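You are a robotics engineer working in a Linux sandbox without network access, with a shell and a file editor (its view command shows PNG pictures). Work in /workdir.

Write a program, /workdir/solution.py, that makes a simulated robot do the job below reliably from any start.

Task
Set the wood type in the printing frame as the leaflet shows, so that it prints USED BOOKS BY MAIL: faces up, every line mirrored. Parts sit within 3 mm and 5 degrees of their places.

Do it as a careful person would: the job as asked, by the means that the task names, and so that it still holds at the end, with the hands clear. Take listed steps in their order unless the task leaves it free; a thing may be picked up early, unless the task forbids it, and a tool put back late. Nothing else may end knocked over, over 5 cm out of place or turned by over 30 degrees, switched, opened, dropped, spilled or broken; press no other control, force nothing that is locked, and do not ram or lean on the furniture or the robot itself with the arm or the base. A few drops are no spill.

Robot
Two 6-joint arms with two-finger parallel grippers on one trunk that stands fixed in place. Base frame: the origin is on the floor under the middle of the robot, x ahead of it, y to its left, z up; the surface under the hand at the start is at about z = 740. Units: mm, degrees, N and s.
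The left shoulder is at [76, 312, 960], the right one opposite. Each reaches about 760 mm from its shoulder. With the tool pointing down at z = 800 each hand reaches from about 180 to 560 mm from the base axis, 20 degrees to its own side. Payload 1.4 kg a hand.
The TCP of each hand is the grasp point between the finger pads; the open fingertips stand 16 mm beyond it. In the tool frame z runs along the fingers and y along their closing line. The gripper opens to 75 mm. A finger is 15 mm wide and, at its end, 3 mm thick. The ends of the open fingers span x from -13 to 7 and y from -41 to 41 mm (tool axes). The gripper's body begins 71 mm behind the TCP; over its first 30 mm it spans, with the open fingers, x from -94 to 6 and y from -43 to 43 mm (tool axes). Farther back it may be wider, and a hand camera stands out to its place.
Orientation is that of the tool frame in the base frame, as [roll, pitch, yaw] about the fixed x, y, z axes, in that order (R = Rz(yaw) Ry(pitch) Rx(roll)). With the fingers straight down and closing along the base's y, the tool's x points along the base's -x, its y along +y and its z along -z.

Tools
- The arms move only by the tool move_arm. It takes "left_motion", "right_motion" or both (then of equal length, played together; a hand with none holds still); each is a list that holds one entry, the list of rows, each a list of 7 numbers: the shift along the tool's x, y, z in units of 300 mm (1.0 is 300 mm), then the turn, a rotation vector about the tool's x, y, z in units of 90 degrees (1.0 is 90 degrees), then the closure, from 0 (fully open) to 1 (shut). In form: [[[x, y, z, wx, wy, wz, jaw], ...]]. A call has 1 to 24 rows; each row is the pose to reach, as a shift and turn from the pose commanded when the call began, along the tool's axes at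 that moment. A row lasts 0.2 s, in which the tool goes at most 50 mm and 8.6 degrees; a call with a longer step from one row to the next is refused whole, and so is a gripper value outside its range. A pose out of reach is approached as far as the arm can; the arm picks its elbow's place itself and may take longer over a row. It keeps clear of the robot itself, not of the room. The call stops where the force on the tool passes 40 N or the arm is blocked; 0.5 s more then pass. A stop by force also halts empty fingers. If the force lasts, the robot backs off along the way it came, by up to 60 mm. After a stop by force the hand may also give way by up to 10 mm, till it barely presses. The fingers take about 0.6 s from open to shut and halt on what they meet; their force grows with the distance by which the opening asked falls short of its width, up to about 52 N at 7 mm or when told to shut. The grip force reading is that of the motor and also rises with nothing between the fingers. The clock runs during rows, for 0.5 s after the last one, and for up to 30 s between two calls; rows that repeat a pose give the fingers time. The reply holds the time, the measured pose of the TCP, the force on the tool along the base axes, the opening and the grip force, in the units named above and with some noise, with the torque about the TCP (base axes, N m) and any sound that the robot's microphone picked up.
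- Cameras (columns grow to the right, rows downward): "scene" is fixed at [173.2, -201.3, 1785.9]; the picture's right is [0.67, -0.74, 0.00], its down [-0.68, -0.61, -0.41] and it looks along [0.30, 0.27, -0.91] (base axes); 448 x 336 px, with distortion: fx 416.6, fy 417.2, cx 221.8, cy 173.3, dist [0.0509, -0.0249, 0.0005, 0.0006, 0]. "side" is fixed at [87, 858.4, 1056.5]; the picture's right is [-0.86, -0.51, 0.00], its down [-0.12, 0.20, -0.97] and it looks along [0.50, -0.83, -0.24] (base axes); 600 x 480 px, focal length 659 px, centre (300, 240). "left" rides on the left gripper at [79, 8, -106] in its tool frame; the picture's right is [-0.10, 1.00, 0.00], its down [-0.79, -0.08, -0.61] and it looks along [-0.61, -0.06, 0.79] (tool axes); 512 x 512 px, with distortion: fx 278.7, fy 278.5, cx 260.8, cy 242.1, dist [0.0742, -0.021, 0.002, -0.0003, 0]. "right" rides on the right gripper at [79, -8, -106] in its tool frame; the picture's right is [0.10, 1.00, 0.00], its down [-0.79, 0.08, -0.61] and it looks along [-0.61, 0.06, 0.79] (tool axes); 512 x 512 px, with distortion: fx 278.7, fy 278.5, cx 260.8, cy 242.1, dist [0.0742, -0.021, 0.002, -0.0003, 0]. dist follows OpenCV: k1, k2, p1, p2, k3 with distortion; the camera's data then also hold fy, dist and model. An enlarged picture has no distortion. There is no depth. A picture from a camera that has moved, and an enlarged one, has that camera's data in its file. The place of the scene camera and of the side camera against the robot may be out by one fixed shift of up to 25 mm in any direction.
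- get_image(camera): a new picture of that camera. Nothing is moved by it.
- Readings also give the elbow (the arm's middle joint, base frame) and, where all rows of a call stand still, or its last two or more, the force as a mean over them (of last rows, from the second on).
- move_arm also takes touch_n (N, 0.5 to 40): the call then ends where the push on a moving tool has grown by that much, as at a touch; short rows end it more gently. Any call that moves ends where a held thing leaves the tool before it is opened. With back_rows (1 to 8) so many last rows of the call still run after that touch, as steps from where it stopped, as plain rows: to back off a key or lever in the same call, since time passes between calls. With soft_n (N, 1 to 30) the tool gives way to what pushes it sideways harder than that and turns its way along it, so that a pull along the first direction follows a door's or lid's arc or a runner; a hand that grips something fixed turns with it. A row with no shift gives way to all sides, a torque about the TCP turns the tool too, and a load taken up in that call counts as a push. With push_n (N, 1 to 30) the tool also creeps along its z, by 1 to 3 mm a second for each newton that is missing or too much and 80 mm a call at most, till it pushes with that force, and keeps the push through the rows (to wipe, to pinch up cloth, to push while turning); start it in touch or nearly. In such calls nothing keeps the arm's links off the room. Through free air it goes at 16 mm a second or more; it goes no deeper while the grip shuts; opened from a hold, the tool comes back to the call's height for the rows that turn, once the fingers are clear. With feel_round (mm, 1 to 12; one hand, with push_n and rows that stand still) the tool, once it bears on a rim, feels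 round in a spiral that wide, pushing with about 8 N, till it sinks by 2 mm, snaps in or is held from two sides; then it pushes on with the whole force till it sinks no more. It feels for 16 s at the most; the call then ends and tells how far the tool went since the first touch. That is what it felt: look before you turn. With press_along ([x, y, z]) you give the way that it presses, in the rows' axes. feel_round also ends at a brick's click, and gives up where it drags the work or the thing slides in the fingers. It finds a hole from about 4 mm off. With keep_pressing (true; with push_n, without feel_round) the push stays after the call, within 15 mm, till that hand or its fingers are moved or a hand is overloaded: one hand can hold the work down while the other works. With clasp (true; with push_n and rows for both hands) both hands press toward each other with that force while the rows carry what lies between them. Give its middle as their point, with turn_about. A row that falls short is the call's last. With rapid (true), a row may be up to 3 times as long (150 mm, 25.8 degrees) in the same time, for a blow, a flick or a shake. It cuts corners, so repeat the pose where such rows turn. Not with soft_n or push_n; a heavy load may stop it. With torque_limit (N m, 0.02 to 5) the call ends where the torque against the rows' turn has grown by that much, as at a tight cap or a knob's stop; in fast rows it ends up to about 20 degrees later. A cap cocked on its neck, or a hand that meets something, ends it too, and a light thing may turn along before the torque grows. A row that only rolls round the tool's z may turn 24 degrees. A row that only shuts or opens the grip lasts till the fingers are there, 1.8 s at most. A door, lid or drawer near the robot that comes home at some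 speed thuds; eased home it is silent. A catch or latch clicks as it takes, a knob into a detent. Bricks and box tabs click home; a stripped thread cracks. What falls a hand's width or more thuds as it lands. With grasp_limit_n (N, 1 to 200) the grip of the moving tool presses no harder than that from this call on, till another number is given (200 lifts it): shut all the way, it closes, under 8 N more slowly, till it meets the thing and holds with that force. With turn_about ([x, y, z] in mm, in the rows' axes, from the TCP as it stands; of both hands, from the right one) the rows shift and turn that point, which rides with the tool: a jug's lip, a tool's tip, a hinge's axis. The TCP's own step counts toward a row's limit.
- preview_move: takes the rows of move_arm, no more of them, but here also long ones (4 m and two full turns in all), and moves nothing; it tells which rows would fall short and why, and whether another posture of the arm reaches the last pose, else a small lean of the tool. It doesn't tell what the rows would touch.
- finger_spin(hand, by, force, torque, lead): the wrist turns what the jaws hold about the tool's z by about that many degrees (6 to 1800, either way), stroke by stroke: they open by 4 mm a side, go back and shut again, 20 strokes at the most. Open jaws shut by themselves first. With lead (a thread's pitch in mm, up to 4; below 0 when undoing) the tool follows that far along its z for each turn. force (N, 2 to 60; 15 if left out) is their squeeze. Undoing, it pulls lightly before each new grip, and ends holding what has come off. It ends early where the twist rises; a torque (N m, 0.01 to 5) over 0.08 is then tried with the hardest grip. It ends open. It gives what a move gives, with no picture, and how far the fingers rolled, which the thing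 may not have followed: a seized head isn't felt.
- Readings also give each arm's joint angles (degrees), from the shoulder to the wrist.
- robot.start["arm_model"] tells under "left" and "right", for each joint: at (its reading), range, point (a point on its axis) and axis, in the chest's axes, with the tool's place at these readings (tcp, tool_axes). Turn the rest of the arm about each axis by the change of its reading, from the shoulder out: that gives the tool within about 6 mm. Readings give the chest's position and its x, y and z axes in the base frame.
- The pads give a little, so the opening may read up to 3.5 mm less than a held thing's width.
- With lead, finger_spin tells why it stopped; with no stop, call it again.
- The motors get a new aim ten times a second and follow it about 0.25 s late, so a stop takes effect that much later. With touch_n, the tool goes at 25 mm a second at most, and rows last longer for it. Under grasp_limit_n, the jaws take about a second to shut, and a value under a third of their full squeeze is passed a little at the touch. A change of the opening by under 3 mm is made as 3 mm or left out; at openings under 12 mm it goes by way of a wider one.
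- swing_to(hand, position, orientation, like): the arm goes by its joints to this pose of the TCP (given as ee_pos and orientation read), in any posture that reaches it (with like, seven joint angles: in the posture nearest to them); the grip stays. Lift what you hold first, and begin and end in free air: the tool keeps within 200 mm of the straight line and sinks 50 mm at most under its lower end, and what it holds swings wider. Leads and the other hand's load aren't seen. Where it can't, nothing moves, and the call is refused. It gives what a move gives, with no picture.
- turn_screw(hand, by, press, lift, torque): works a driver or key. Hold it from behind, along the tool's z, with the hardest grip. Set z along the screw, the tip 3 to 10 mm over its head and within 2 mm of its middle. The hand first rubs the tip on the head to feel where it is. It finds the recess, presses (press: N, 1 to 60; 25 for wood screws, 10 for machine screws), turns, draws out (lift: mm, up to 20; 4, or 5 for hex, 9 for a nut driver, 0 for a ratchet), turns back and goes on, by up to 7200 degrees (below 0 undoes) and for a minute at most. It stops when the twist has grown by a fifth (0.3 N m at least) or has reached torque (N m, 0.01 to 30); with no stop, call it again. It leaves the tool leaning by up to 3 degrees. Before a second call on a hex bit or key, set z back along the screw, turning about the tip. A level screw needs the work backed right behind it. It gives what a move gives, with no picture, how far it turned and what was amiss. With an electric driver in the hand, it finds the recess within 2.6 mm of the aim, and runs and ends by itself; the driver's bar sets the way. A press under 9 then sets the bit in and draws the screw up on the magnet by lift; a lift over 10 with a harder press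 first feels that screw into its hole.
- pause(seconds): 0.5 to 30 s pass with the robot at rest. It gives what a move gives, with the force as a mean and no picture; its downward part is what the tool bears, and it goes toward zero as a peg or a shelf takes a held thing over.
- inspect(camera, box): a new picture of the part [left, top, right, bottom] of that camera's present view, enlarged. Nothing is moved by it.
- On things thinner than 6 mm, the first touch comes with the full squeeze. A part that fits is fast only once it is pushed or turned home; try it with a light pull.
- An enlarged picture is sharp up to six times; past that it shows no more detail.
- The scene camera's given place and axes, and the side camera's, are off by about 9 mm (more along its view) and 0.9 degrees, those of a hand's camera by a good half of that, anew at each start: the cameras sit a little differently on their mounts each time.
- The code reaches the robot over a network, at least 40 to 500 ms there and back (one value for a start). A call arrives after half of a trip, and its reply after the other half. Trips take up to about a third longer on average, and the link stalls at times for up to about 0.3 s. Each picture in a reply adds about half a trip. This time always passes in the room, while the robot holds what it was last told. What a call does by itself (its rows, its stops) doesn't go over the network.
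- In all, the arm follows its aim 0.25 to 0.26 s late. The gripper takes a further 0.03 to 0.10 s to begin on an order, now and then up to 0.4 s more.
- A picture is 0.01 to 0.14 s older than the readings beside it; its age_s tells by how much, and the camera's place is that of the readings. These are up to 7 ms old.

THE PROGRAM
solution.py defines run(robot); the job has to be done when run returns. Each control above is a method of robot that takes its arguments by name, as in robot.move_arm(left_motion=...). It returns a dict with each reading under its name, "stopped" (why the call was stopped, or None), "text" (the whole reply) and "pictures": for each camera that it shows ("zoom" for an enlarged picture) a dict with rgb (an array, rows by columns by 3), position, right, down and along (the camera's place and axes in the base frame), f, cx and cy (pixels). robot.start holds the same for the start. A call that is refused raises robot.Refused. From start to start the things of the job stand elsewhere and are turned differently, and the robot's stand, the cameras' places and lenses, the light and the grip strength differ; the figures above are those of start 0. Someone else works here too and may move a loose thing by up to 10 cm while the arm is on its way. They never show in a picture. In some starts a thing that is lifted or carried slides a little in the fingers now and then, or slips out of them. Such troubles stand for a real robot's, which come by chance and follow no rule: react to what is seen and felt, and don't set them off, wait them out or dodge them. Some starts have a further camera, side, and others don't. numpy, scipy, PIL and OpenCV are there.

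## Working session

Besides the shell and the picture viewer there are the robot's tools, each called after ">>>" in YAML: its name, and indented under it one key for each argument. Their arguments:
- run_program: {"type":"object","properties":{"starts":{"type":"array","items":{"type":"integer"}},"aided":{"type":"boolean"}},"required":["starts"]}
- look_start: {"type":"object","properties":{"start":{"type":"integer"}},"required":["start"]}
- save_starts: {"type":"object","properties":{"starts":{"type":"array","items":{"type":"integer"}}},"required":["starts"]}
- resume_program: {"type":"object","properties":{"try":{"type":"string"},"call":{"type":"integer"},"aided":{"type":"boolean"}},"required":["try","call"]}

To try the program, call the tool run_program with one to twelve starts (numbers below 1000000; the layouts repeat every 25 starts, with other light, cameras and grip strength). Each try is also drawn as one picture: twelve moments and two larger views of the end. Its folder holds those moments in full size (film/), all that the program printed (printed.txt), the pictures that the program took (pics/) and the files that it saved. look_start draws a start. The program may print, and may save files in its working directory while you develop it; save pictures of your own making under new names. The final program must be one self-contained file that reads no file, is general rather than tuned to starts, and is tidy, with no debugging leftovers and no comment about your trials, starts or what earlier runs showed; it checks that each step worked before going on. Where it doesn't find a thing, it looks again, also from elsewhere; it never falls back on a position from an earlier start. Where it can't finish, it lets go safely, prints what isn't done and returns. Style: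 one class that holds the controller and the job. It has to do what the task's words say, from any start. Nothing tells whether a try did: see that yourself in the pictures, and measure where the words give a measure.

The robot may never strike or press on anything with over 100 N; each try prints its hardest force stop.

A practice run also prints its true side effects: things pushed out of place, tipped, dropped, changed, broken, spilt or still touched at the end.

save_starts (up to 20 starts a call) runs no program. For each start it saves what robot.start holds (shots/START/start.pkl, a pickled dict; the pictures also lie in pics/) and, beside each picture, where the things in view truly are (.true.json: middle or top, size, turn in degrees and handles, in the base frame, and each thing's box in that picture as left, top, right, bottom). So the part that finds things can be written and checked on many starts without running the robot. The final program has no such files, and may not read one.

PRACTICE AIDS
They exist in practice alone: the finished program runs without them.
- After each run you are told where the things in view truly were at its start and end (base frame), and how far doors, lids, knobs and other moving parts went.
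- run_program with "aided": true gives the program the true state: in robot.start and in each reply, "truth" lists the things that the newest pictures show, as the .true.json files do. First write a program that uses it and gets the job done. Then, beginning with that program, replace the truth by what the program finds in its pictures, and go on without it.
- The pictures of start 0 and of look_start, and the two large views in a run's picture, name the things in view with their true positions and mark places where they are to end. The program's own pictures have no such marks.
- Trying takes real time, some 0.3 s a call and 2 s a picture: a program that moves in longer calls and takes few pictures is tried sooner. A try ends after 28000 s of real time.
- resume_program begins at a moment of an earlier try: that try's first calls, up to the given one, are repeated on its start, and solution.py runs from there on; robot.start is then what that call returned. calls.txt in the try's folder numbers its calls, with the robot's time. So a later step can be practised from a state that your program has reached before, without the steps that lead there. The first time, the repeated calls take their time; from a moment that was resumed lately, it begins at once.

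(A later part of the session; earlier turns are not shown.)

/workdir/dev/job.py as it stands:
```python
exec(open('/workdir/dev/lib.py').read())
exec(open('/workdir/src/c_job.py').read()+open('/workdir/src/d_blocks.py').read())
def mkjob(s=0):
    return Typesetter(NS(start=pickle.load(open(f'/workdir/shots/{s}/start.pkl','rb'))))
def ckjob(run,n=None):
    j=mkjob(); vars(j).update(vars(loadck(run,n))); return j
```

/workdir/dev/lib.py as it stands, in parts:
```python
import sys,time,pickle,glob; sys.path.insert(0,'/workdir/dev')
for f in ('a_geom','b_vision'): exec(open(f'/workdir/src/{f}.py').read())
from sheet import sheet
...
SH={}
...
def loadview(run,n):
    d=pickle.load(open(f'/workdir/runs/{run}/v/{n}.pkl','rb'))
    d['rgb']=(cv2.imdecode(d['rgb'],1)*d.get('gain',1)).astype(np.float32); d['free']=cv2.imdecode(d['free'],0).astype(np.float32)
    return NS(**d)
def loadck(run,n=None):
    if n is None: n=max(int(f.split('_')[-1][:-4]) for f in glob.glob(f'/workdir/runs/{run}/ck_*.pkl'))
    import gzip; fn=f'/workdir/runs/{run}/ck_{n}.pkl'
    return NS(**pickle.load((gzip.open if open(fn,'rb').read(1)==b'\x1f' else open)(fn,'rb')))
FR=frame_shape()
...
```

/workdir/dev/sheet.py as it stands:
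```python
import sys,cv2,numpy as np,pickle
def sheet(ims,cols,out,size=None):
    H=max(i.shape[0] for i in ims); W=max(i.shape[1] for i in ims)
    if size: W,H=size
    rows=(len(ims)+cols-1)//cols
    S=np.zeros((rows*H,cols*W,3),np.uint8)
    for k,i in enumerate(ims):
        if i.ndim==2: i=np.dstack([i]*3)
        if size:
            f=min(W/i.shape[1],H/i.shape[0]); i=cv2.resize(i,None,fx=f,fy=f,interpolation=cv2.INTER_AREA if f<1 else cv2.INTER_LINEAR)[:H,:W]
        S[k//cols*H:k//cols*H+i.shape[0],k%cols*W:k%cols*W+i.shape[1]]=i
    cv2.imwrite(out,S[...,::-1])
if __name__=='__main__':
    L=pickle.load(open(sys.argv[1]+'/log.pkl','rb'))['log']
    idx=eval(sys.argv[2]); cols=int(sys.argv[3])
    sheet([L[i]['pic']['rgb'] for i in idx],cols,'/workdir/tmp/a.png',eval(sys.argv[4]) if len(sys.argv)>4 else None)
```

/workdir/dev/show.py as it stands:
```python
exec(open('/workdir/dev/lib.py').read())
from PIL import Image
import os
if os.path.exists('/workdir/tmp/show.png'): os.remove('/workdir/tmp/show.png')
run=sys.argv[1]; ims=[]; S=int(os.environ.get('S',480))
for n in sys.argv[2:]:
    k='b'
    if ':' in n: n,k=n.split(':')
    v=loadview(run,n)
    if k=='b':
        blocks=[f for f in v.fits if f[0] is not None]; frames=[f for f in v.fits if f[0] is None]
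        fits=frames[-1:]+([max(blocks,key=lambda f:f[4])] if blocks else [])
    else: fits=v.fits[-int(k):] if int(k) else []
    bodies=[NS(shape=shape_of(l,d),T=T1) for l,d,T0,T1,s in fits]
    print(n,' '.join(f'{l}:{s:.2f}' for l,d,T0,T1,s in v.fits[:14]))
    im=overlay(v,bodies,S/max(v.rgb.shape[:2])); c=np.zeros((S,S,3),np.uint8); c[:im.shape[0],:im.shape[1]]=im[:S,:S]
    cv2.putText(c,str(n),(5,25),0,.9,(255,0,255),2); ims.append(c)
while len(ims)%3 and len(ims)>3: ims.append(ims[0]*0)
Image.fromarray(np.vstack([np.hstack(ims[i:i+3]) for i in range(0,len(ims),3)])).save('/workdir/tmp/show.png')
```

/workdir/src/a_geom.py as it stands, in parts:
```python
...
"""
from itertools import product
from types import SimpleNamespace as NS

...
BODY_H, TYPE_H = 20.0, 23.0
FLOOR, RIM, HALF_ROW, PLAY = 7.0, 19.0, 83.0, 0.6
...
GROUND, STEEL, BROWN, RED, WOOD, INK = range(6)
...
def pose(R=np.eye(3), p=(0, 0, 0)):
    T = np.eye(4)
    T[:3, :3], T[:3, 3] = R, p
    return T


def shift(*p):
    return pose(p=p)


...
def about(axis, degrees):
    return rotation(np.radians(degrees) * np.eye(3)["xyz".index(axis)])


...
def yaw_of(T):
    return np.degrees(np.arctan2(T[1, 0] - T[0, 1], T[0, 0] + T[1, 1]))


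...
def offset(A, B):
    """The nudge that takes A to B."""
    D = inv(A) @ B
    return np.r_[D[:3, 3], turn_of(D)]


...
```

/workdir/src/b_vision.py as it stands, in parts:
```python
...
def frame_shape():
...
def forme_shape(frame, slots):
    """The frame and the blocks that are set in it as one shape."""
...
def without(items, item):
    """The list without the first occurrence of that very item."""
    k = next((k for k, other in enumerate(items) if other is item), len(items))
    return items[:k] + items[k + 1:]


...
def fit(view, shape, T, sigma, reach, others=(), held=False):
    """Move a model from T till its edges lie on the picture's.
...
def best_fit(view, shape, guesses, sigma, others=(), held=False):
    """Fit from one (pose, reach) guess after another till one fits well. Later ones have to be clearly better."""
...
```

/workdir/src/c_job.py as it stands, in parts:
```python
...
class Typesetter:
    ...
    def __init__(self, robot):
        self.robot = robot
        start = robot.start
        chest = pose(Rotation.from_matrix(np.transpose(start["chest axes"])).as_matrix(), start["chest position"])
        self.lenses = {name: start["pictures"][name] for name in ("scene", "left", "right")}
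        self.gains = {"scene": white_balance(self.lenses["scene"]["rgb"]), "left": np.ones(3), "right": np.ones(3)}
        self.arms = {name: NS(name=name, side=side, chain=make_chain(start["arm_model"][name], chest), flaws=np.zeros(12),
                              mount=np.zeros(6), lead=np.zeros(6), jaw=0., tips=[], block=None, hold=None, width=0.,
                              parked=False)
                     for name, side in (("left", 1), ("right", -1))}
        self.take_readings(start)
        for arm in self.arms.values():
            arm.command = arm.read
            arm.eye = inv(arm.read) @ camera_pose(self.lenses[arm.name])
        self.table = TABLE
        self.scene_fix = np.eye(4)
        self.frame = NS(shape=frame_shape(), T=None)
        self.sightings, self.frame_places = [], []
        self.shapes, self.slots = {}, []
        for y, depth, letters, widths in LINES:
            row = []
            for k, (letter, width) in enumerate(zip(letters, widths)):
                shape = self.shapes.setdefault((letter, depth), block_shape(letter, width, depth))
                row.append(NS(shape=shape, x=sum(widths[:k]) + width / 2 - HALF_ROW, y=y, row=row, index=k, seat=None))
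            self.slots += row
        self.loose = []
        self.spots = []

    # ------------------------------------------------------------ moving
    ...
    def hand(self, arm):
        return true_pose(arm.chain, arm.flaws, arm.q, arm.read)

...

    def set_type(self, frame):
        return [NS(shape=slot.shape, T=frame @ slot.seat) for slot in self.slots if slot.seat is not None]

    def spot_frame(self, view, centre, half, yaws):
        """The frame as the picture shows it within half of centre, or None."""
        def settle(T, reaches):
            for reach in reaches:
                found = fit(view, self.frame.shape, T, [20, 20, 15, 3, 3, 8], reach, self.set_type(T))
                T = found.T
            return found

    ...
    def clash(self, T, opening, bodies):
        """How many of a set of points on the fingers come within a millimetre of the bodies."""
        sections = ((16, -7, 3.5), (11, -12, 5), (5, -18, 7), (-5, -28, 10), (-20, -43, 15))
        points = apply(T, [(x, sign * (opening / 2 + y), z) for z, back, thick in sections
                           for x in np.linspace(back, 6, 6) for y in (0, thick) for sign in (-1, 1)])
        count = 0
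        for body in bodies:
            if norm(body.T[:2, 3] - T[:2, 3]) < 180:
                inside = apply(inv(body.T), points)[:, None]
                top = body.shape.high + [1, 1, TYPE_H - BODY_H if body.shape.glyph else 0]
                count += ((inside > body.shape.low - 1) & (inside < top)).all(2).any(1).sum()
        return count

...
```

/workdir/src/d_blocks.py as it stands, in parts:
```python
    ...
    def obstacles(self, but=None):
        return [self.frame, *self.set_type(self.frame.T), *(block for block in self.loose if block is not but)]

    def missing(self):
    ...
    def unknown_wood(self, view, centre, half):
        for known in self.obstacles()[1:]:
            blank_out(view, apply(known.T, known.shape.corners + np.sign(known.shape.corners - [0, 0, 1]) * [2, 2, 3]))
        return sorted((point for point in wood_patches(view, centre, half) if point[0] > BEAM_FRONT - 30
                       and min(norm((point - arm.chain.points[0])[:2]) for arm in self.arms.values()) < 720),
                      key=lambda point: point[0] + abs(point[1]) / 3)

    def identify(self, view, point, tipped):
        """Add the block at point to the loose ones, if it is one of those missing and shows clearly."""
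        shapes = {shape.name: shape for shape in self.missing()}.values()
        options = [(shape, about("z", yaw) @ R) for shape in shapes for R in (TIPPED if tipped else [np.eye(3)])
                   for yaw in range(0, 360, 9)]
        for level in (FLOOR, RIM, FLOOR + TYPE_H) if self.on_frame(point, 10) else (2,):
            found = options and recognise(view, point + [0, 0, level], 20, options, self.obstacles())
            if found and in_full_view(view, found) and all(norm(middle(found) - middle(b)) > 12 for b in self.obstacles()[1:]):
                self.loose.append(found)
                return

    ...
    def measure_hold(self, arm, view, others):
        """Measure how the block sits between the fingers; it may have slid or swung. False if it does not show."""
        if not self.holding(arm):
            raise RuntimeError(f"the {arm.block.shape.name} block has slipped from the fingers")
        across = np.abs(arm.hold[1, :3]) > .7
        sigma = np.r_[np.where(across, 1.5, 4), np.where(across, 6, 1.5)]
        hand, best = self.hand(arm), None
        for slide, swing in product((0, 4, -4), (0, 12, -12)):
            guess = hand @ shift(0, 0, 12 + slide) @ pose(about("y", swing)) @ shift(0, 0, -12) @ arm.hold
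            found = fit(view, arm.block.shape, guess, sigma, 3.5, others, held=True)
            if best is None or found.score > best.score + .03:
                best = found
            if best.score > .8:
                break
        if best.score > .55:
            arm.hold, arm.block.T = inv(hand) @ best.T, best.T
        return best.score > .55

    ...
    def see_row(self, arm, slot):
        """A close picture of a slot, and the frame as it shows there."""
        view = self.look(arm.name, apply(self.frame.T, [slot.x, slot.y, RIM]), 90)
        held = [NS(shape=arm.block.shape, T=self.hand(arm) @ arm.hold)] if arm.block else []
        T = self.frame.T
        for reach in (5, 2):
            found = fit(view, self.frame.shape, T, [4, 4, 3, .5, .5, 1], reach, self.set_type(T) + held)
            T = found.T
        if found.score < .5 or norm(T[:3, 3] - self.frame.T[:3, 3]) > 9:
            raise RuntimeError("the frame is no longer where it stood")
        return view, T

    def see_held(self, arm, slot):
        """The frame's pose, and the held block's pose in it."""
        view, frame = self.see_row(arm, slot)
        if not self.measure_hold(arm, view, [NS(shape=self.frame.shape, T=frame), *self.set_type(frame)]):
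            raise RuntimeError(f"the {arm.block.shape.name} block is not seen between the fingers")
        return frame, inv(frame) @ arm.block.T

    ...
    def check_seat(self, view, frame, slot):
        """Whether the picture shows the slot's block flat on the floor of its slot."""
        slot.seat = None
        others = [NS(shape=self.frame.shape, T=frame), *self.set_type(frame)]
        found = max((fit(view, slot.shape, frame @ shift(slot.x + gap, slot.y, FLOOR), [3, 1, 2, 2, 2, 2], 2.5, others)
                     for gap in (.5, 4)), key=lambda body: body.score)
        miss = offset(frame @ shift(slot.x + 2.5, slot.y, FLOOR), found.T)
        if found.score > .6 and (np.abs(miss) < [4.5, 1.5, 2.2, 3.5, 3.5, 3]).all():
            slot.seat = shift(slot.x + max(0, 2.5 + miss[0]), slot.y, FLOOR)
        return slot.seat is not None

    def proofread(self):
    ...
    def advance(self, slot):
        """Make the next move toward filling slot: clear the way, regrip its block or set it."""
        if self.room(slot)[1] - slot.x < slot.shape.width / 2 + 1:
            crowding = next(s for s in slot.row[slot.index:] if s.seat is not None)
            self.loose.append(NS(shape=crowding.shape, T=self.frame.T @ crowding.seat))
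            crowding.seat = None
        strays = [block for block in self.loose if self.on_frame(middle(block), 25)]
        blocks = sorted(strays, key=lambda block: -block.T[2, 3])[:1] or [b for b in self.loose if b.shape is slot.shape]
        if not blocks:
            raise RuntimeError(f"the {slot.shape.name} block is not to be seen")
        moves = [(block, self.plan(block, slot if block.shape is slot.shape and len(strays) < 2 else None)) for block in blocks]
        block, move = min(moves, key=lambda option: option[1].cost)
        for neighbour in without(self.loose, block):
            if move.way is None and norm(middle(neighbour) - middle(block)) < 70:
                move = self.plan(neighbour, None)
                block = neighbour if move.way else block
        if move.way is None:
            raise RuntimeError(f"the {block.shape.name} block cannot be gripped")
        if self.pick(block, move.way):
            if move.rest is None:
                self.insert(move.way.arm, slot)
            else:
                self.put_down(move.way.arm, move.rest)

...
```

View /workdir/start0/pics/000_scene.png

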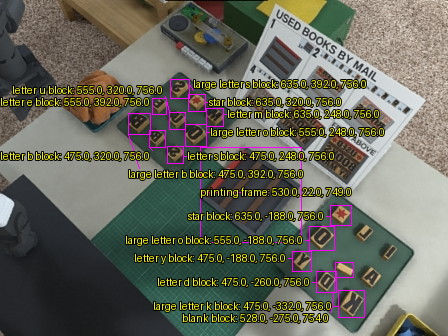

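```bash
cd /workdir && cat dev/t19.py; cat tmp/body.py; ls runs/019_start0 | head -30; sed -n '/advance slot(D/,/advance slot(E/p' runs/019_start0/log.txt | cut -c1-200 | head -70
```

```text
exec(open('/workdir/dev/lib.py').read())
import re
def ckbefore(run,n): return loadck(run,max(int(f.split('_')[-1][:-4]) for f in glob.glob(f'/workdir/runs/{run}/ck_*.pkl') if int(f.split('_')[-1][:-4])<int(n)))
for run,ns in (('019_start1',(437,476,509)),('019_start0',(618,698,902,783,786,790,1003,986))):
  for n in ns:
    v=loadview(run,n); ck=ckbefore(run,n)
    for s in ck.slots: s.shape=SH[s.shape.letter,s.shape.depth]
    t=time.time(); F=forme_shape(FR,ck.slots); t1=time.time()-t
    held=[NS(shape=SH[l,d],T=T) for l,d,T in v.last[1] if l is not None][-1:] if v.fits[-1][0] is None else [NS(shape=SH[v.fits[-1][:2]],T=v.fits[2][2])]
    out=[];t=time.time()
    for dx,dy,r in ((0,0,5),(0,0,2),(4,0,4),(-4,0,4),(0,4,4),(0,-4,4)):
        b=fit(v,F,ck.frame.T@shift(dx,dy,0),[4,4,3,.5,.5,1],r,held); out.append(b)
    best=max(out,key=lambda b:b.score)
    print(n,f'{t1:.3f} {(time.time()-t)/6:.2f}s',offset(ck.frame.T,best.T),' '.join(f'{b.score:.2f}({norm(offset(best.T,b.T)[:3]):.1f})' for b in out))
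for _ in range(60):
    empty=[s for s in job.slots if s.seat is None]
    if not empty: break
    job.advance(empty[0])
job.proofread()
for a in job.arms.values(): job.park(a)
calls.txt
ck_0.pkl
ck_1003.pkl
ck_101.pkl
ck_1012.pkl
ck_1017.pkl
ck_1026.pkl
ck_1028.pkl
ck_1033.pkl
ck_1042.pkl
ck_1044.pkl
ck_1049.pkl
ck_1055.pkl
ck_1067.pkl
ck_1073.pkl
ck_1083.pkl
ck_1088.pkl
ck_1093.pkl
ck_1100.pkl
ck_1109.pkl
ck_1118.pkl
ck_1123.pkl
ck_1138.pkl
ck_114.pkl
ck_1140.pkl
ck_1145.pkl
ck_1180.pkl
ck_1183.pkl
ck_1188.pkl
ck_1193.pkl
[152 260s] advance slot(D,-38,59)
[152 260s]  plan {shape=D T=<[ 482.2 -252.4  745.3] y-88.0 t0.6> score=0.97} slot(D,-38,59)
[152 260s]   -> {cost=0.00 way={arm=right hold=<[-2. -0. 27.] ty0.0 t0.1> width=36.00 slack=8 cost=0.00 direct=True} rest=None}
[152 260s]  pick {shape=D T=<[ 482.2 -252.4  745.3] y-88.0 t0.6> score=0.97} {arm=right hold=<[-2. -0. 27.] ty0.0 t0.1> width=36.00 slack=8 cost=0.00 direct=True}
[153 262s]   grip right (np.float64(52.0),) 51.5 0.1
[154 266s]   drive left 12 <[260. 400. 910.] ty0.0 t0.0> miss [ 0.9 -0.2  0.6] [0.2 0.1 0.3] lead [-0.9  0.3  0.2 -0.3  0.1 -0.3] F [0.6, 0.4, -0.1] w 45.4
[155 270s]   drive right 18 <[ 482.4 -250.4  803.3] ty-88.0 t0.6> miss [-0.8  0.5  0.3] [ 0.3 -0.2  0.4] lead [ 0.2  0.4  0.1 -0.1  0.2 -0.1] F [-2.1, -0.3, 0.3] w 51.5
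[155 270s]   sight right {shape=D T=<[ 482.2 -252.4  745.3] y-88.0 t0.6> score=0.97}
[156 270s]    look right [ 482.3 -252.4  755.3] 60 f 758
[156 270s]    -> True
[157 272s]   drive right 1 <[ 477.6 -249.9  800.2] ty-87.4 t0.1> miss [-0.7  0.5 -0.8] [ 0.   0.3 -0.1] lead [ 0.8 -0.1  0.9 -0.1 -0.2  0. ] F [0.9, -0.5, -0.4] w 51.5
[157 272s]   sight right {shape=D T=<[ 477.7 -251.9  742.2] y-87.4 t0.0> score=0.97}
[158 272s]    look right [ 477.7 -251.9  752.2] 60 f 752
[158 272s]    -> True
[159 274s]   drive right 1 <[ 478.  -249.9  769.6] ty-87.2 t0.1> miss [ 0.9 -0.   1.4] [-0.1 -0.1  0. ] lead [ 0.8 -0.1  0.9 -0.1 -0.2  0. ] F [-0.5, -0.3, 0.8] w 51.5
[160 276s]   drive right 1 <[ 478.  -249.9  769.6] ty-87.2 t0.1> miss [ 0.9 -0.1  1.1] [-0.2 -0.1 -0.1] lead [-0.   0.1 -0.3  0.1 -0.1  0.1] F [-0.7, -0.2, -0.4] w 51.5
[161 278s]   grip right (0, 20) 35.3 18.5
[162 279s]   drive right 1 <[ 479.5 -250.   813.1] ty-87.2 t0.3> miss [-0.3 -0.7 -1.9] [-0.   0.1 -0.1] lead [ 0.2  0.8  1.6  0.1 -0.1  0.2] F [-1.8, -1.1, -0.6] w 35.3
[162 279s]   -> True
[162 279s]  CK insert
[162 279s]  insert right slot(D,-38,59)
[163 284s]   drive right 16 <[334.3  81.9 805.5] ty3.7 t9.0> miss [1.5 0.6 1.8] [ 0.1 -0.1 -0.1] lead [-1.3  0.2 -0.2 -0.   0.   0.3] F [-1.1, -1.3, 0.6] w 35.3
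[164 285s]   drive right 1 <[334.3  81.9 805.5] ty3.7 t9.0> miss [-0.1  0.5 -0.8] [ 0.1 -0.1  0.2] lead [-1.2 -0.3  0.6 -0.1  0.1  0.1] F [-0.5, -0.1, -1.4] w 35.3
[164 285s]   align right slot(D,-38,59) <[-34.   61.1  38.8] y0.0 t9.0> [2.50,4,4,3,..]
[165 285s]      look right [332.7  83.6 759. ] 90 f 488
[165 285s]     row [-0.4  2.3  0.3  0.4  0.5  0.3] 0.86
[165 285s]     hold [  2.2  -0.  -28.2  -0.5   0.8   0.4] score 0.74 11
[165 285s]    held [ 4.1  1.3 28.8  8.2  0.1  0.4]
[165 285s]    -> <[373.3  29.8 740.3] y4.0 t0.7>
[166 287s]   drive right 1 <[333.4  83.3 793.6] ty3.5 t9.9> miss [-1.4 -1.7 -0.8] [-0.5  0.1  0.1] lead [ 0.3  1.3  1.4  0.3  0.1 -0. ] F [0.6, 1.0, 0.2] w 35.3
[167 288s]   drive right 1 <[333.4  83.3 793.6] ty3.5 t9.9> miss [0.6 1.  0.3] [ 0.  -0.1  0. ] lead [-0.3  0.4  1.1  0.3  0.2 -0.1] F [-1.1, -1.7, 0.6] w 35.3
[168 289s]   drive right 1 <[333.4  83.3 793.6] ty3.5 t9.9> miss [ 0.1 -0.3 -0.7] [-0.1 -0.   0. ] lead [-0.4  0.7  1.8  0.4  0.2 -0.1] F [0.6, 0.3, -0.2] w 35.3
[168 289s]   align right slot(D,-38,59) <[-34.   61.1  24.8] y0.0 t9.0> [1.50,1.20,1.20,1.50,..]
[169 289s]      look right [332.7  83.6 759. ] 90 f 466
[169 289s]     row [0.1 2.  0.7 0.6 0.5 0.2] 0.9
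[169 289s]     hold [  2.    0.1 -27.8  -0.7   0.7   0.4] score 0.74 11
[169 289s]    held [ 2.8  2.5 17.   8.6 -0.   0.2]
[169 289s]    -> <[373.8  29.5 740.7] y3.9 t0.8>
[170 294s]   drive right 10 <[334.2  81.4 777.4] ty3.4 t1.2> miss [-0.2  2.1  2.6] [1.  0.2 0. ] lead [-0.4  0.7  1.8  0.4  0.2 -0.1] F [-1.2, -0.1, 0.7] w 35.3
[171 294s]     look right [332.7  83.6 759. ] 90 f 441
[171 294s]    row [-0.7  1.5  0.3  0.2  0.6  0.3] 0.92
[171 294s]    hold [ -0.4   0.3 -27.7  -0.7   9.8   0.5] score 0.6 11
[171 294s]   held [ 1.9 -0.1  4.5  1.4  9.1  0.2]
[172 297s]   drive right 2 <[323.2  83.6 776.5] ty3.4 t9.2> miss [3.8 1.2 1.3] [ 0.7 -0.6  0.3] lead [-0.4  0.7  1.8  0.4  0.2 -0.1] F [2.4, 1.0, 0.9] w 35.3
[172 297s]   release right 4.50
[173 298s]    grip right (np.float64(45.0),) 45.4 0.0
[174 299s]    drive right 1 <[324.8  84.7 803.6] ty3.4 t9.5> miss [0.2 0.5 0.1] [0.4 0.  0.1] lead [-0.6  0.2  1.7 -0.   0.2 -0.1] F [0.2, 1.0, -0.8] w 45.4
[175 299s]    look right [332.7  83.6 759. ] 90 f 491
[175 299s]   row [-0.2  2.3  1.   0.3  0.6  0.2] 0.89
[175 299s]   seat slot(D,-38,59) True [ 4.9  0.1  0.4  0.4 -0.  -0.4] 0.82
[175 299s] CK advance
[175 299s] advance slot(E,-14,59)
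```

```bash
cd /workdir && S=560 python3 dev/show.py 019_start0 169 171 175; grep -h ' hold ' runs/019_start0/log.txt | awk '{print $(NF-1)}' | tr '\n' ' '; echo; grep -h ' hold ' runs/019_start1/log.txt | awk '{print $(NF-1)}' | tr '\n' ' '
```

```text
169 None:0.83 None:0.90 D:0.74 D:0.58 D:0.53 D:0.44 D:0.55 D:0.52 D:0.61 D:0.60 D:0.38
171 None:0.84 None:0.92 D:0.53 D:0.58 D:0.55 D:0.42 D:0.60 D:0.36 D:0.51 D:0.58 D:0.43
175 None:0.89 None:0.89 D:0.53 D:0.82
0.73 0.73 0.78 0.7 0.74 0.74 0.6 0.78 0.74 0.69 0.65 0.68 0.72 0.76 0.86 0.8 0.82 0.72 0.87 0.9 0.86 0.59 0.46 0.84 0.92 0.93 0.87 0.87 0.86 0.87 0.82 0.81 0.83 0.92 0.78 0.84 0.94 0.94 0.97 0.91 0.9 0.93 0.93 0.96 0.94 0.93 0.95 0.95 0.93 0.73 0.82 0.85 0.81 0.83 0.82 0.82 0.78 0.78 1.0 1.0 0.99 1.0 0.91 0.89 0.9 0.87 0.96 0.85 0.89 0.92 0.84 0.83 0.86 0.81 0.81 0.81 0.81 0.86 0.95 0.75 0.92 0.83 0.91 0.77 0.87 0.89 0.87 0.74 0.84 0.73 0.71 0.74 0.77 0.74 0.9 0.98 0.8 0.78 0.79 0.77 0.93 0.79 0.76 0.81 0.73 0.79 0.79 1.0 1.0 0.89 0.97 0.96 0.94 0.95 0.96 0.96 0.9 0.95 0.95 0.97 0.92 0.92 0.9 0.85 0.84 0.71 
0.58 0.94 0.95 0.88 0.89 0.9 0.83 0.93 0.84 0.83 0.81 0.81 0.83 0.87 0.94 0.86 0.83 0.3 0.94 0.89 0.9 0.66 0.92 0.92 0.92 0.91 0.99 1.0 0.99 1.0 0.97 0.98 0.96 0.98 0.96 0.98 0.99 0.97 0.94 1.0 0.89 0.97 0.98 0.98 0.98 0.9 0.98 0.98 0.99 0.98 0.98 0.89 0.97 0.97 0.99 0.99 0.97 0.9 0.96 1.0 0.98 0.96 0.87 0.96 0.97 0.97 0.98 0.97 0.98 0.97 0.89 0.96 0.97 0.98 0.99 0.97 0.97 0.85 0.98 0.96 1.0 0.97 0.96 0.9 0.97 0.97 1.0 0.98 0.98 0.89 0.98 0.98 0.98 0.91 1.0 0.97 0.95 0.97 0.95 0.97 0.9 0.99 0.97 0.98 0.97 0.98 0.9 0.98 0.98 0.97 0.97 0.89 
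```

View /workdir/tmp/show.png

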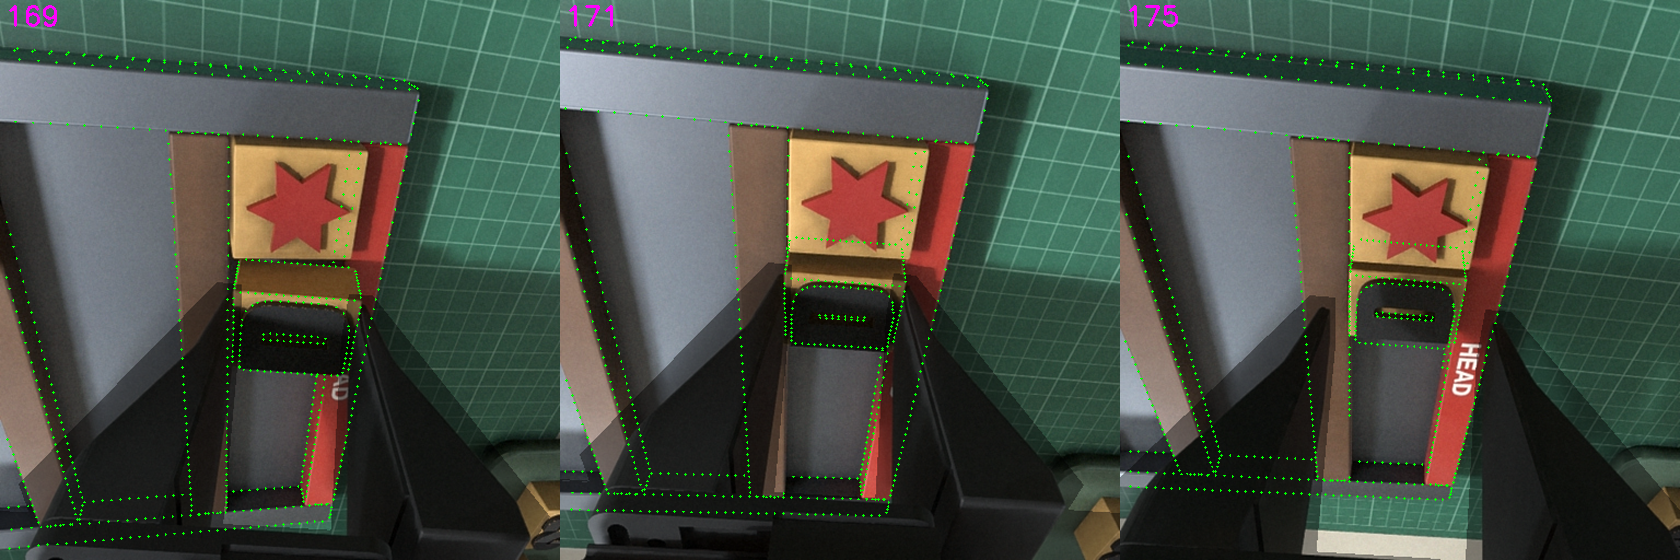

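```bash
cd /workdir && cp -r src tmp/src_019 && python3 - <<'EOF'
import re
def sub(path, old, new, count=1):
    s=open(path).read()
    assert s.count(old)>=1, (path, old)
    if count==1: assert s.count(old)==1, ('multi', path, old)
    open(path,'w').write(s.replace(old,new))
A,B,C,D=['src/%s.py'%n for n in ('a_geom','b_vision','c_job','d_blocks')]
sub(A,"from itertools import product\n","from collections import Counter\nfrom itertools import product\n")
# --- compound frame
sub(C,"""        self.frame = NS(shape=frame_shape(), T=None)
""","""        self.bare_frame = frame_shape()
        self.frame = NS(shape=self.bare_frame, T=None, drift=np.eye(4))
""")
sub(C,"""        self.loose = []
        self.spots = []
""","""        self.loose, self.homes, self.spots = [], [], []
        self.bad_spots, self.bad_grips = [], Counter()
""")
sub(C,"""    def set_type(self, frame):
        return [NS(shape=slot.shape, T=frame @ slot.seat) for slot in self.slots if slot.seat is not None]

""","")
sub(C,"[20, 20, 15, 3, 3, 8], reach, self.set_type(T))","[20, 20, 15, 3, 3, 8], reach)")
sub(C,"""                top = body.shape.high + [1, 1, TYPE_H - BODY_H if body.shape.glyph else 0]
""","""                top = body.shape.high + [1, 1, 0] + np.outer(body.shape.stuff == WOOD, [0, 0, TYPE_H - BODY_H])
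""")
sub(D,"""        return [self.frame, *self.set_type(self.frame.T), *(block for block in self.loose if block is not but)]
""","""        return [self.frame, *without(self.loose, but)]

    def known_blocks(self):
        return self.loose + [NS(shape=slot.shape, T=self.frame.T @ slot.seat) for slot in self.slots if slot.seat is not None]
""")
sub(D,"for known in self.obstacles()[1:]:","for known in self.known_blocks():")
sub(D,"for b in self.obstacles()[1:]):","for b in self.known_blocks()):")
sub(D,"""        T = self.frame.T
        for reach in (5, 2):
            found = fit(view, self.frame.shape, T, [4, 4, 3, .5, .5, 1], reach, self.set_type(T) + held)
            T = found.T
        if found.score < .5 or norm(T[:3, 3] - self.frame.T[:3, 3]) > 9:
            raise RuntimeError("the frame is no longer where it stood")
        return view, T
""","""        starts = [(0, 0, 5), (0, 0, 2), (4, 0, 4), (-4, 0, 4), (0, 4, 4), (0, -4, 4)]
        guesses = [(self.frame.T @ self.frame.drift, 1.5)] + [(self.frame.T @ shift(x, y, 0), reach) for x, y, reach in starts]
        found = best_fit(view, self.frame.shape, guesses, [4, 4, 3, .5, .5, 1], held)
        if found.score < .58 or norm(found.T[:3, 3] - self.frame.T[:3, 3]) > 9:
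            raise RuntimeError("the frame is no longer where it stood")
        self.frame.drift = shift(*offset(self.frame.T, found.T)[:3])
        return view, found.T
""")
sub(D,"[NS(shape=self.frame.shape, T=frame), *self.set_type(frame)]):","[NS(shape=self.frame.shape, T=frame)]):")
sub(D,"""        hand, best = self.hand(arm), None
        for slide, swing in product((0, 4, -4), (0, 12, -12)):
            guess = hand @ shift(0, 0, 12 + slide) @ pose(about("y", swing)) @ shift(0, 0, -12) @ arm.hold
            found = fit(view, arm.block.shape, guess, sigma, 3.5, others, held=True)
            if best is None or found.score > best.score + .03:
                best = found
            if best.score > .8:
                break
""","""        hand = self.hand(arm)
        guesses = [(hand @ arm.hold, 1)]
        for slide, swing in product((0, 4, -4, 8, 12), (0, 12, -12)):
            swung = shift(0, 0, 12) @ pose(about("y", swing)) @ shift(0, 0, -12)
            guesses.append((shift(0, 0, -slide) @ hand @ swung @ arm.hold, 3.5))
        best = best_fit(view, arm.block.shape, guesses, sigma, others, held=True)
""")
sub(D,"""        slot.seat = None
        others = [NS(shape=self.frame.shape, T=frame), *self.set_type(frame)]
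""","""        self.note_seat(slot, None)
        others = [NS(shape=self.frame.shape, T=frame)]
""")
sub(D,"""            slot.seat = shift(slot.x + max(0, 2.5 + miss[0]), slot.y, FLOOR)
        return slot.seat is not None
""","""            self.note_seat(slot, max(0, 2.5 + miss[0]))
        return slot.seat is not None

    def note_seat(self, slot, gap):
        \"\"\"Note that a slot is empty (None), or by how much its block stands off the start of the row.\"\"\"
        slot.seat = None if gap is None else shift(slot.x + gap, slot.y, FLOOR)
        for earlier in slot.row[:slot.index]:
            if gap is not None and earlier.seat is not None:
                earlier.seat[0, 3] = min(earlier.seat[0, 3], earlier.x + gap)
        self.frame.shape = forme_shape(self.bare_frame, self.slots)
""")
sub(D,"            crowding.seat = None\n","            self.note_seat(crowding, None)\n")
EOF
cat > dev/t20.py <<'EOF'
exec(open('/workdir/dev/lib.py').read())
import re
def ckbefore(run,n): return loadck(run,max(int(f.split('_')[-1][:-4]) for f in glob.glob(f'/workdir/runs/{run}/ck_*.pkl') if int(f.split('_')[-1][:-4])<int(n)))
run=sys.argv[1]
for n in sys.argv[2:]:
    v=loadview(run,n); ck=ckbefore(run,n)
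    for s in ck.slots: s.shape=SH[s.shape.letter,s.shape.depth]
    F=forme_shape(FR,ck.slots)
    fr=[f for f in v.fits if f[0] is None]; bl=[f for f in v.fits if f[0] is not None]
    others=[NS(shape=F,T=fr[-1][3])] if fr else []
    sh=SH[bl[0][:2]]; T0=bl[0][2]; sigma=v.last[0][0]
    old=max(bl,key=lambda f:f[4])
    for r in (1,2,3.5):
        b=fit(v,sh,T0,sigma,r,others,True)
        print(n,sh.name,r,offset(T0,b.T),round(b.score,2))
    print('   old',offset(T0,old[3]),round(old[4],2))
EOF
python3 dev/t20.py 019_start0 165 169 171 $(grep ' hold ' runs/019_start0/log.txt | awk '$(NF-1)<0.7{print substr($1,2)}' | head -8)
```

```text
165 D 1 [ 0.01 -0.11 -0.7  -0.62  0.71  0.3 ] 0.7
165 D 2 [-0.49 -0.08 -0.72 -0.55  4.78  0.4 ] 0.6
165 D 3.5 [-0.48 -0.08 -0.73 -0.54  4.78  0.4 ] 0.61
   old [ 0.23 -0.03 -1.17 -0.52  0.85  0.36] 0.74
169 D 1 [-0.21  0.15  0.47 -0.13 -0.1   0.08] 0.72
169 D 2 [-0.21  0.15  0.48 -0.13 -0.1   0.08] 0.72
169 D 3.5 [-0.21  0.15  0.47 -0.13 -0.09  0.08] 0.72
   old [-0.2   0.15  0.43 -0.14 -0.04  0.09] 0.74
171 D 1 [-0.05  0.28 -0.22  0.32  1.01  0.17] 0.77
171 D 2 [ 0.87  0.36 -1.    0.18  0.08 -0.69] 0.74
171 D 3.5 [ 1.64  0.6   1.74  0.39 -1.8  -0.2 ] 0.62
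   old [-2.5   0.31 -0.97  0.03 10.52  0.31] 0.6
171 D 1 [-0.05  0.28 -0.22  0.32  1.01  0.17] 0.77
171 D 2 [ 0.87  0.36 -1.    0.18  0.08 -0.69] 0.74
171 D 3.5 [ 1.64  0.6   1.74  0.39 -1.8  -0.2 ] 0.62
   old [-2.5   0.31 -0.97  0.03 10.52  0.31] 0.6
199 E 1 [ 0.41  0.19  0.46 -0.22  0.14  0.02] 0.79
199 E 2 [ 0.41  0.2   0.46 -0.22  0.13  0.02] 0.79
199 E 3.5 [-0.08  0.21  0.56 -0.12  4.5   0.11] 0.7
   old [-0.77  0.32  2.06  0.07  3.83  0.14] 0.69
202 E 1 [ 0.25  0.21 -0.65  0.05  0.56  0.22] 0.61
202 E 2 [ 0.28  0.2  -0.69  0.01  0.56  0.21] 0.6
202 E 3.5 [ 0.28  0.2  -0.69  0.02  0.56  0.21] 0.6
   old [ 0.08  0.25 -0.34 -0.13  0.38  0.1 ] 0.65
205 E 1 [-0.94 -0.15  0.7   0.24 -0.34  0.11] 0.69
205 E 2 [-0.95 -0.15  0.7   0.24 -0.34  0.1 ] 0.69
205 E 3.5 [-0.95 -0.15  0.7   0.24 -0.34  0.11] 0.69
   old [-1.32 -0.17  1.35  0.24 -0.59  0.03] 0.68
261 U 1 [-0.16  0.56 -0.37  0.21  0.61  0.09] 0.76
261 U 2 [-0.16  0.55 -0.37  0.2   0.6   0.09] 0.76
261 U 3.5 [ 0.52  0.69 -0.79  0.48  2.54 -0.44] 0.62
   old [-2.81  0.33 -0.27 -0.09  6.26  0.2 ] 0.59
279 star 1 [-0.48 -0.58  0.7   0.26 -0.03 -0.06] 0.14
279 star 2 [-0.47 -0.65  0.68  0.05 -0.02 -0.1 ] 0.13
279 star 3.5 [-0.49 -0.52  0.02  0.5   0.47 -0.2 ] 0.13
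   old [ -0.45  -3.31 -10.06 -12.04   0.1   -0.76] 0.46
```

```bash
cd /workdir && for r in 019_start0 019_start1 018_start1; do grep -h 'identify.*shape=' runs/$r/log.txt | head -36 | sed 's/.*shape=\(.*\) T=.*score=\([0-9.]*\).*/\1:\2/' | tr '\n' ' '; echo; echo; done; grep -n 'CK\|look scene' runs/019_start0/log.txt | sed -n '60,110p' | cut -c1-100
```

```text
Y:0.98 D:0.97 large O:0.90 blank:0.98 S:0.97 B:0.99 large O:1.00 U:1.00 large B:0.99 large K:0.94 A:0.96 E:1.00 star:0.96 L:0.96 M:0.98 star:1.00 I:0.98 large S:1.00 star:1.00 Y:0.98 large O:0.90 blank:1.00 B:0.99 large O:0.99 large K:0.93 A:0.98 large B:1.00 M:0.99 L:0.90 I:0.99 large S:1.00 I:1.00 Y:0.98 blank:0.98 B:0.97 A:0.96 

Y:0.99 D:0.96 large O:0.98 blank:1.00 large K:0.97 A:0.97 S:0.96 B:0.98 large O:1.00 U:1.00 large B:0.99 E:1.00 star:1.00 L:0.98 star:1.00 large S:0.99 I:0.98 M:0.97 L:0.84 Y:0.99 blank:0.98 B:0.97 A:0.96 I:0.98 M:0.97 L:0.84 Y:0.99 blank:0.98 B:0.97 A:0.96 I:0.98 M:0.98 L:0.84 Y:0.99 blank:0.98 B:0.97 



855:[400 644s] CK advance
877:[410 662s]  CK insert
921:[431 690s] CK advance
937:[440 709s]  CK insert
965:[450 724s] CK advance
985:[460 744s]  CK insert
1021:[476 766s] CK advance
1052:[494 798s] CK advance
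1067:[501 809s]  CK insert
1118:[525 839s] CK advance
1148:[541 865s] CK take_stock
1162:[550 883s]   look scene [430.   0. 740.] 300 f 587
1165:[551 883s]   look scene [375.   28.1 739.8] 150 f 1172
1168:[551 883s]  CK proofread
1204:[556 904s]  CK survey
1207:[558 911s]   look scene [430.   0. 740.] 420 f 419
1209:[559 911s]    look scene [430.   0. 740.] 600 f 416
1210:[560 911s]    look scene [276.2 185.2 760. ] 95 f 1808
1212:[561 911s]    look scene [ 508.4 -223.9  760. ] 95 f 1683
1215:[562 911s]    look scene [473.5 325.5 760. ] 95 f 2016
1217:[563 911s]    look scene [460.8 536.2 760. ] 95 f 2021
1218:[564 911s]    look scene [ 520.8 -465.8  760. ] 95 f 1388
1223:[565 911s]    look scene [ 564.2 -324.   760. ] 95 f 1609
1225:[566 911s]    look scene [633.2 254.2 760. ] 95 f 2079
1227:[566 911s] CK advance
1246:[575 928s]  CK insert
1288:[593 950s] CK advance
1312:[607 974s]  CK insert
1342:[618 991s] CK take_stock
1356:[626 1007s]   look scene [430.   0. 740.] 300 f 587
1359:[627 1007s]   look scene [375.1  28.2 739.3] 150 f 1172
1362:[627 1007s]  CK proofread
1397:[632 1027s]  CK survey
1400:[634 1034s]   look scene [430.   0. 740.] 420 f 419
1402:[635 1034s]    look scene [430.   0. 740.] 600 f 416
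1403:[636 1034s]    look scene [273.2 -26.2 760. ] 95 f 1690
1405:[637 1034s]    look scene [ 508.4 -223.9  760. ] 95 f 1683
1408:[638 1034s]    look scene [473.5 325.5 760. ] 95 f 2016
1410:[639 1034s]    look scene [457.8 536.2 760. ] 95 f 1992
1411:[640 1034s]    look scene [ 520.8 -465.8  760. ] 95 f 1388
1416:[641 1034s]    look scene [633.2 255.  760. ] 95 f 2079
1418:[641 1034s] CK advance
1433:[648 1050s]  CK insert
1483:[671 1079s] CK advance
1513:[688 1108s] CK advance
1528:[695 1120s]  CK insert
1539:[698 1125s] CK take_stock
1553:[706 1137s]   look scene [430.   0. 740.] 300 f 587
1556:[707 1137s]   look scene [374.8  27.9 740.4] 150 f 1172
1559:[707 1137s]  CK proofread
1587:[712 1155s]  CK survey
```

```bash
cd /workdir && cat > dev/t21.py <<'EOF'
exec(open('/workdir/dev/job.py').read())
def ckbefore(run,n): return max(int(f.split('_')[-1][:-4]) for f in glob.glob(f'/workdir/runs/{run}/ck_*.pkl') if int(f.split('_')[-1][:-4])<int(n))
run=sys.argv[1]
for n in sys.argv[2:]:
    v=loadview(run,n); j=ckjob(run,ckbefore(run,n))
    for s in j.slots: s.shape=SH[s.shape.letter,s.shape.depth]
    j.frame.shape=forme_shape(FR,j.slots)
    t=time.time(); F=j.spot_frame(v,j.frame.T[:3,3],20,[yaw_of(j.frame.T)]); print(n,offset(j.frame.T,F.T),round(F.score,2),round(time.time()-t,1))
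    for s in j.slots:
        others=[NS(shape=forme_shape(FR,without(j.slots,s)),T=F.T)]
        b=max((fit(v,s.shape,F.T@shift(s.x+g,s.y,FLOOR),[3,1,2,2,2,2],2.5,others) for g in (.5,4)),key=lambda b:b.score)
        print('  ',s.shape.name,None if s.seat is None else round(s.seat[0,3]-s.x,1),offset(F.T@shift(s.x,s.y,FLOOR),b.T),round(b.score,2))
EOF
python3 dev/t21.py 019_start0 551 $(grep 'look scene.* 150 f' runs/019_start0/log.txt | tail -1 | awk '{print substr($1,2)}'); S=700 python3 dev/show.py 019_start0 551:0 $(grep 'look scene.* 150 f' runs/019_start0/log.txt | tail -1 | awk '{print substr($1,2)}'):0
```

```text
551 [-1.03 -0.78  3.84 -0.31  0.29 -0.31] 0.84 2.6
   star 0.8 [0.29 0.28 0.37 0.56 0.3  0.06] 0.97
   D 0.3 [ 0.51 -0.02 -0.22  0.08  0.19 -0.07] 1.0
   E 0.5 [ 0.51 -0.1  -0.24  0.22 -0.06  0.06] 0.98
   S 0.5 [ 0.4   0.25  0.26 -0.16  0.06 -0.2 ] 0.97
   U 1.9 [ 0.13  0.14 -0.01  0.05  0.46 -0.23] 1.0
   star 0.5 [ 0.83 -0.07  0.15  0.54 -0.66 -0.06] 0.97
   large S 0.9 [ 0.61 -0.11 -0.07  0.4   0.   -0.25] 1.0
   large K 2.1 [ 0.39  0.12  0.02 -0.15 -0.19 -0.06] 1.0
   large O 0.3 [ 0.34  0.05 -0.01  0.1  -0.13 -0.08] 1.0
   large O 1.4 [ 0.26 -0.05 -0.27  0.25  0.15 -0.06] 1.0
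   large B 1.1 [1.17 0.18 0.11 0.19 0.2  0.16] 1.0
   L 0.7 [ 1.64  0.07  0.04 -0.1   0.13  0.06] 1.0
   I None [-0.24  0.   -0.05 -0.01 -0.12  0.08] 0.61
   A None [ 0.47  0.05  0.03 -0.08  0.   -0.04] 0.05
   M None [ 0.45 -0.55 -0.34  0.79 -0.01  0.02] 0.12
   blank None [ 4.16 -0.    0.02  0.    0.03 -0.  ] 0.0
   Y None [ 0.57 -0.5  -0.3   0.72  0.01  0.  ] 0.08
   B None [ 0.49 -0.43 -0.27  0.61  0.01 -0.06] 0.07
1629 [-1.62  0.24  2.04  0.07  0.78  0.03] 0.93 3.5
   star 0.2 [0.2  0.28 0.39 0.43 0.09 0.02] 0.97
   D 0.5 [ 0.41 -0.01 -0.21  0.02  0.13 -0.08] 1.0
   E 0.5 [ 0.47 -0.09 -0.24  0.17 -0.07  0.05] 1.0
   S 0.7 [ 0.39  0.27  0.28 -0.19  0.07 -0.29] 0.95
   U 0.2 [ 0.25  0.15  0.02  0.06  0.41 -0.24] 1.0
   star 1.5 [ 1.11 -0.1   0.2   0.45 -0.77 -0.14] 0.98
   large S 0.1 [ 0.27 -0.07 -0.1   0.32  0.11 -0.34] 0.99
   large K 0.2 [ 0.26  0.11  0.08 -0.22 -0.39 -0.14] 0.99
   large O 0.3 [ 0.26  0.07  0.07  0.14 -0.21 -0.22] 0.99
   large O 0.2 [ 0.34 -0.07 -0.17  0.29 -0.03 -0.09] 0.98
   large B 1.2 [1.38 0.14 0.12 0.11 0.09 0.04] 0.99
   L 0.0 [ 0.17  0.17  0.06  0.27 -0.14 -0.05] 0.98
   I 0.1 [ 0.22  0.12 -0.07 -0.23 -0.16  0.11] 1.0
   A 0.0 [-0.04  0.12  0.1   0.37  0.12  0.  ] 0.94
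   M 0.2 [ 0.19  0.09  0.08  0.27 -0.32 -0.  ] 0.97
   blank None [ 3.04 -0.1  -0.15  0.13 -0.09  0.06] 0.48
   Y 1.0 [ 1.66 -0.15 -0.25  0.51 -1.03 -0.11] 0.75
   B None [-0.86 -0.46 -0.44  0.56 -0.22  0.11] 0.32
551 None:0.92 None:0.92 None:0.65 None:0.61 None:0.60 None:0.59
1629 None:0.84 None:0.88 None:0.62 None:0.59 None:0.56 None:0.60
```

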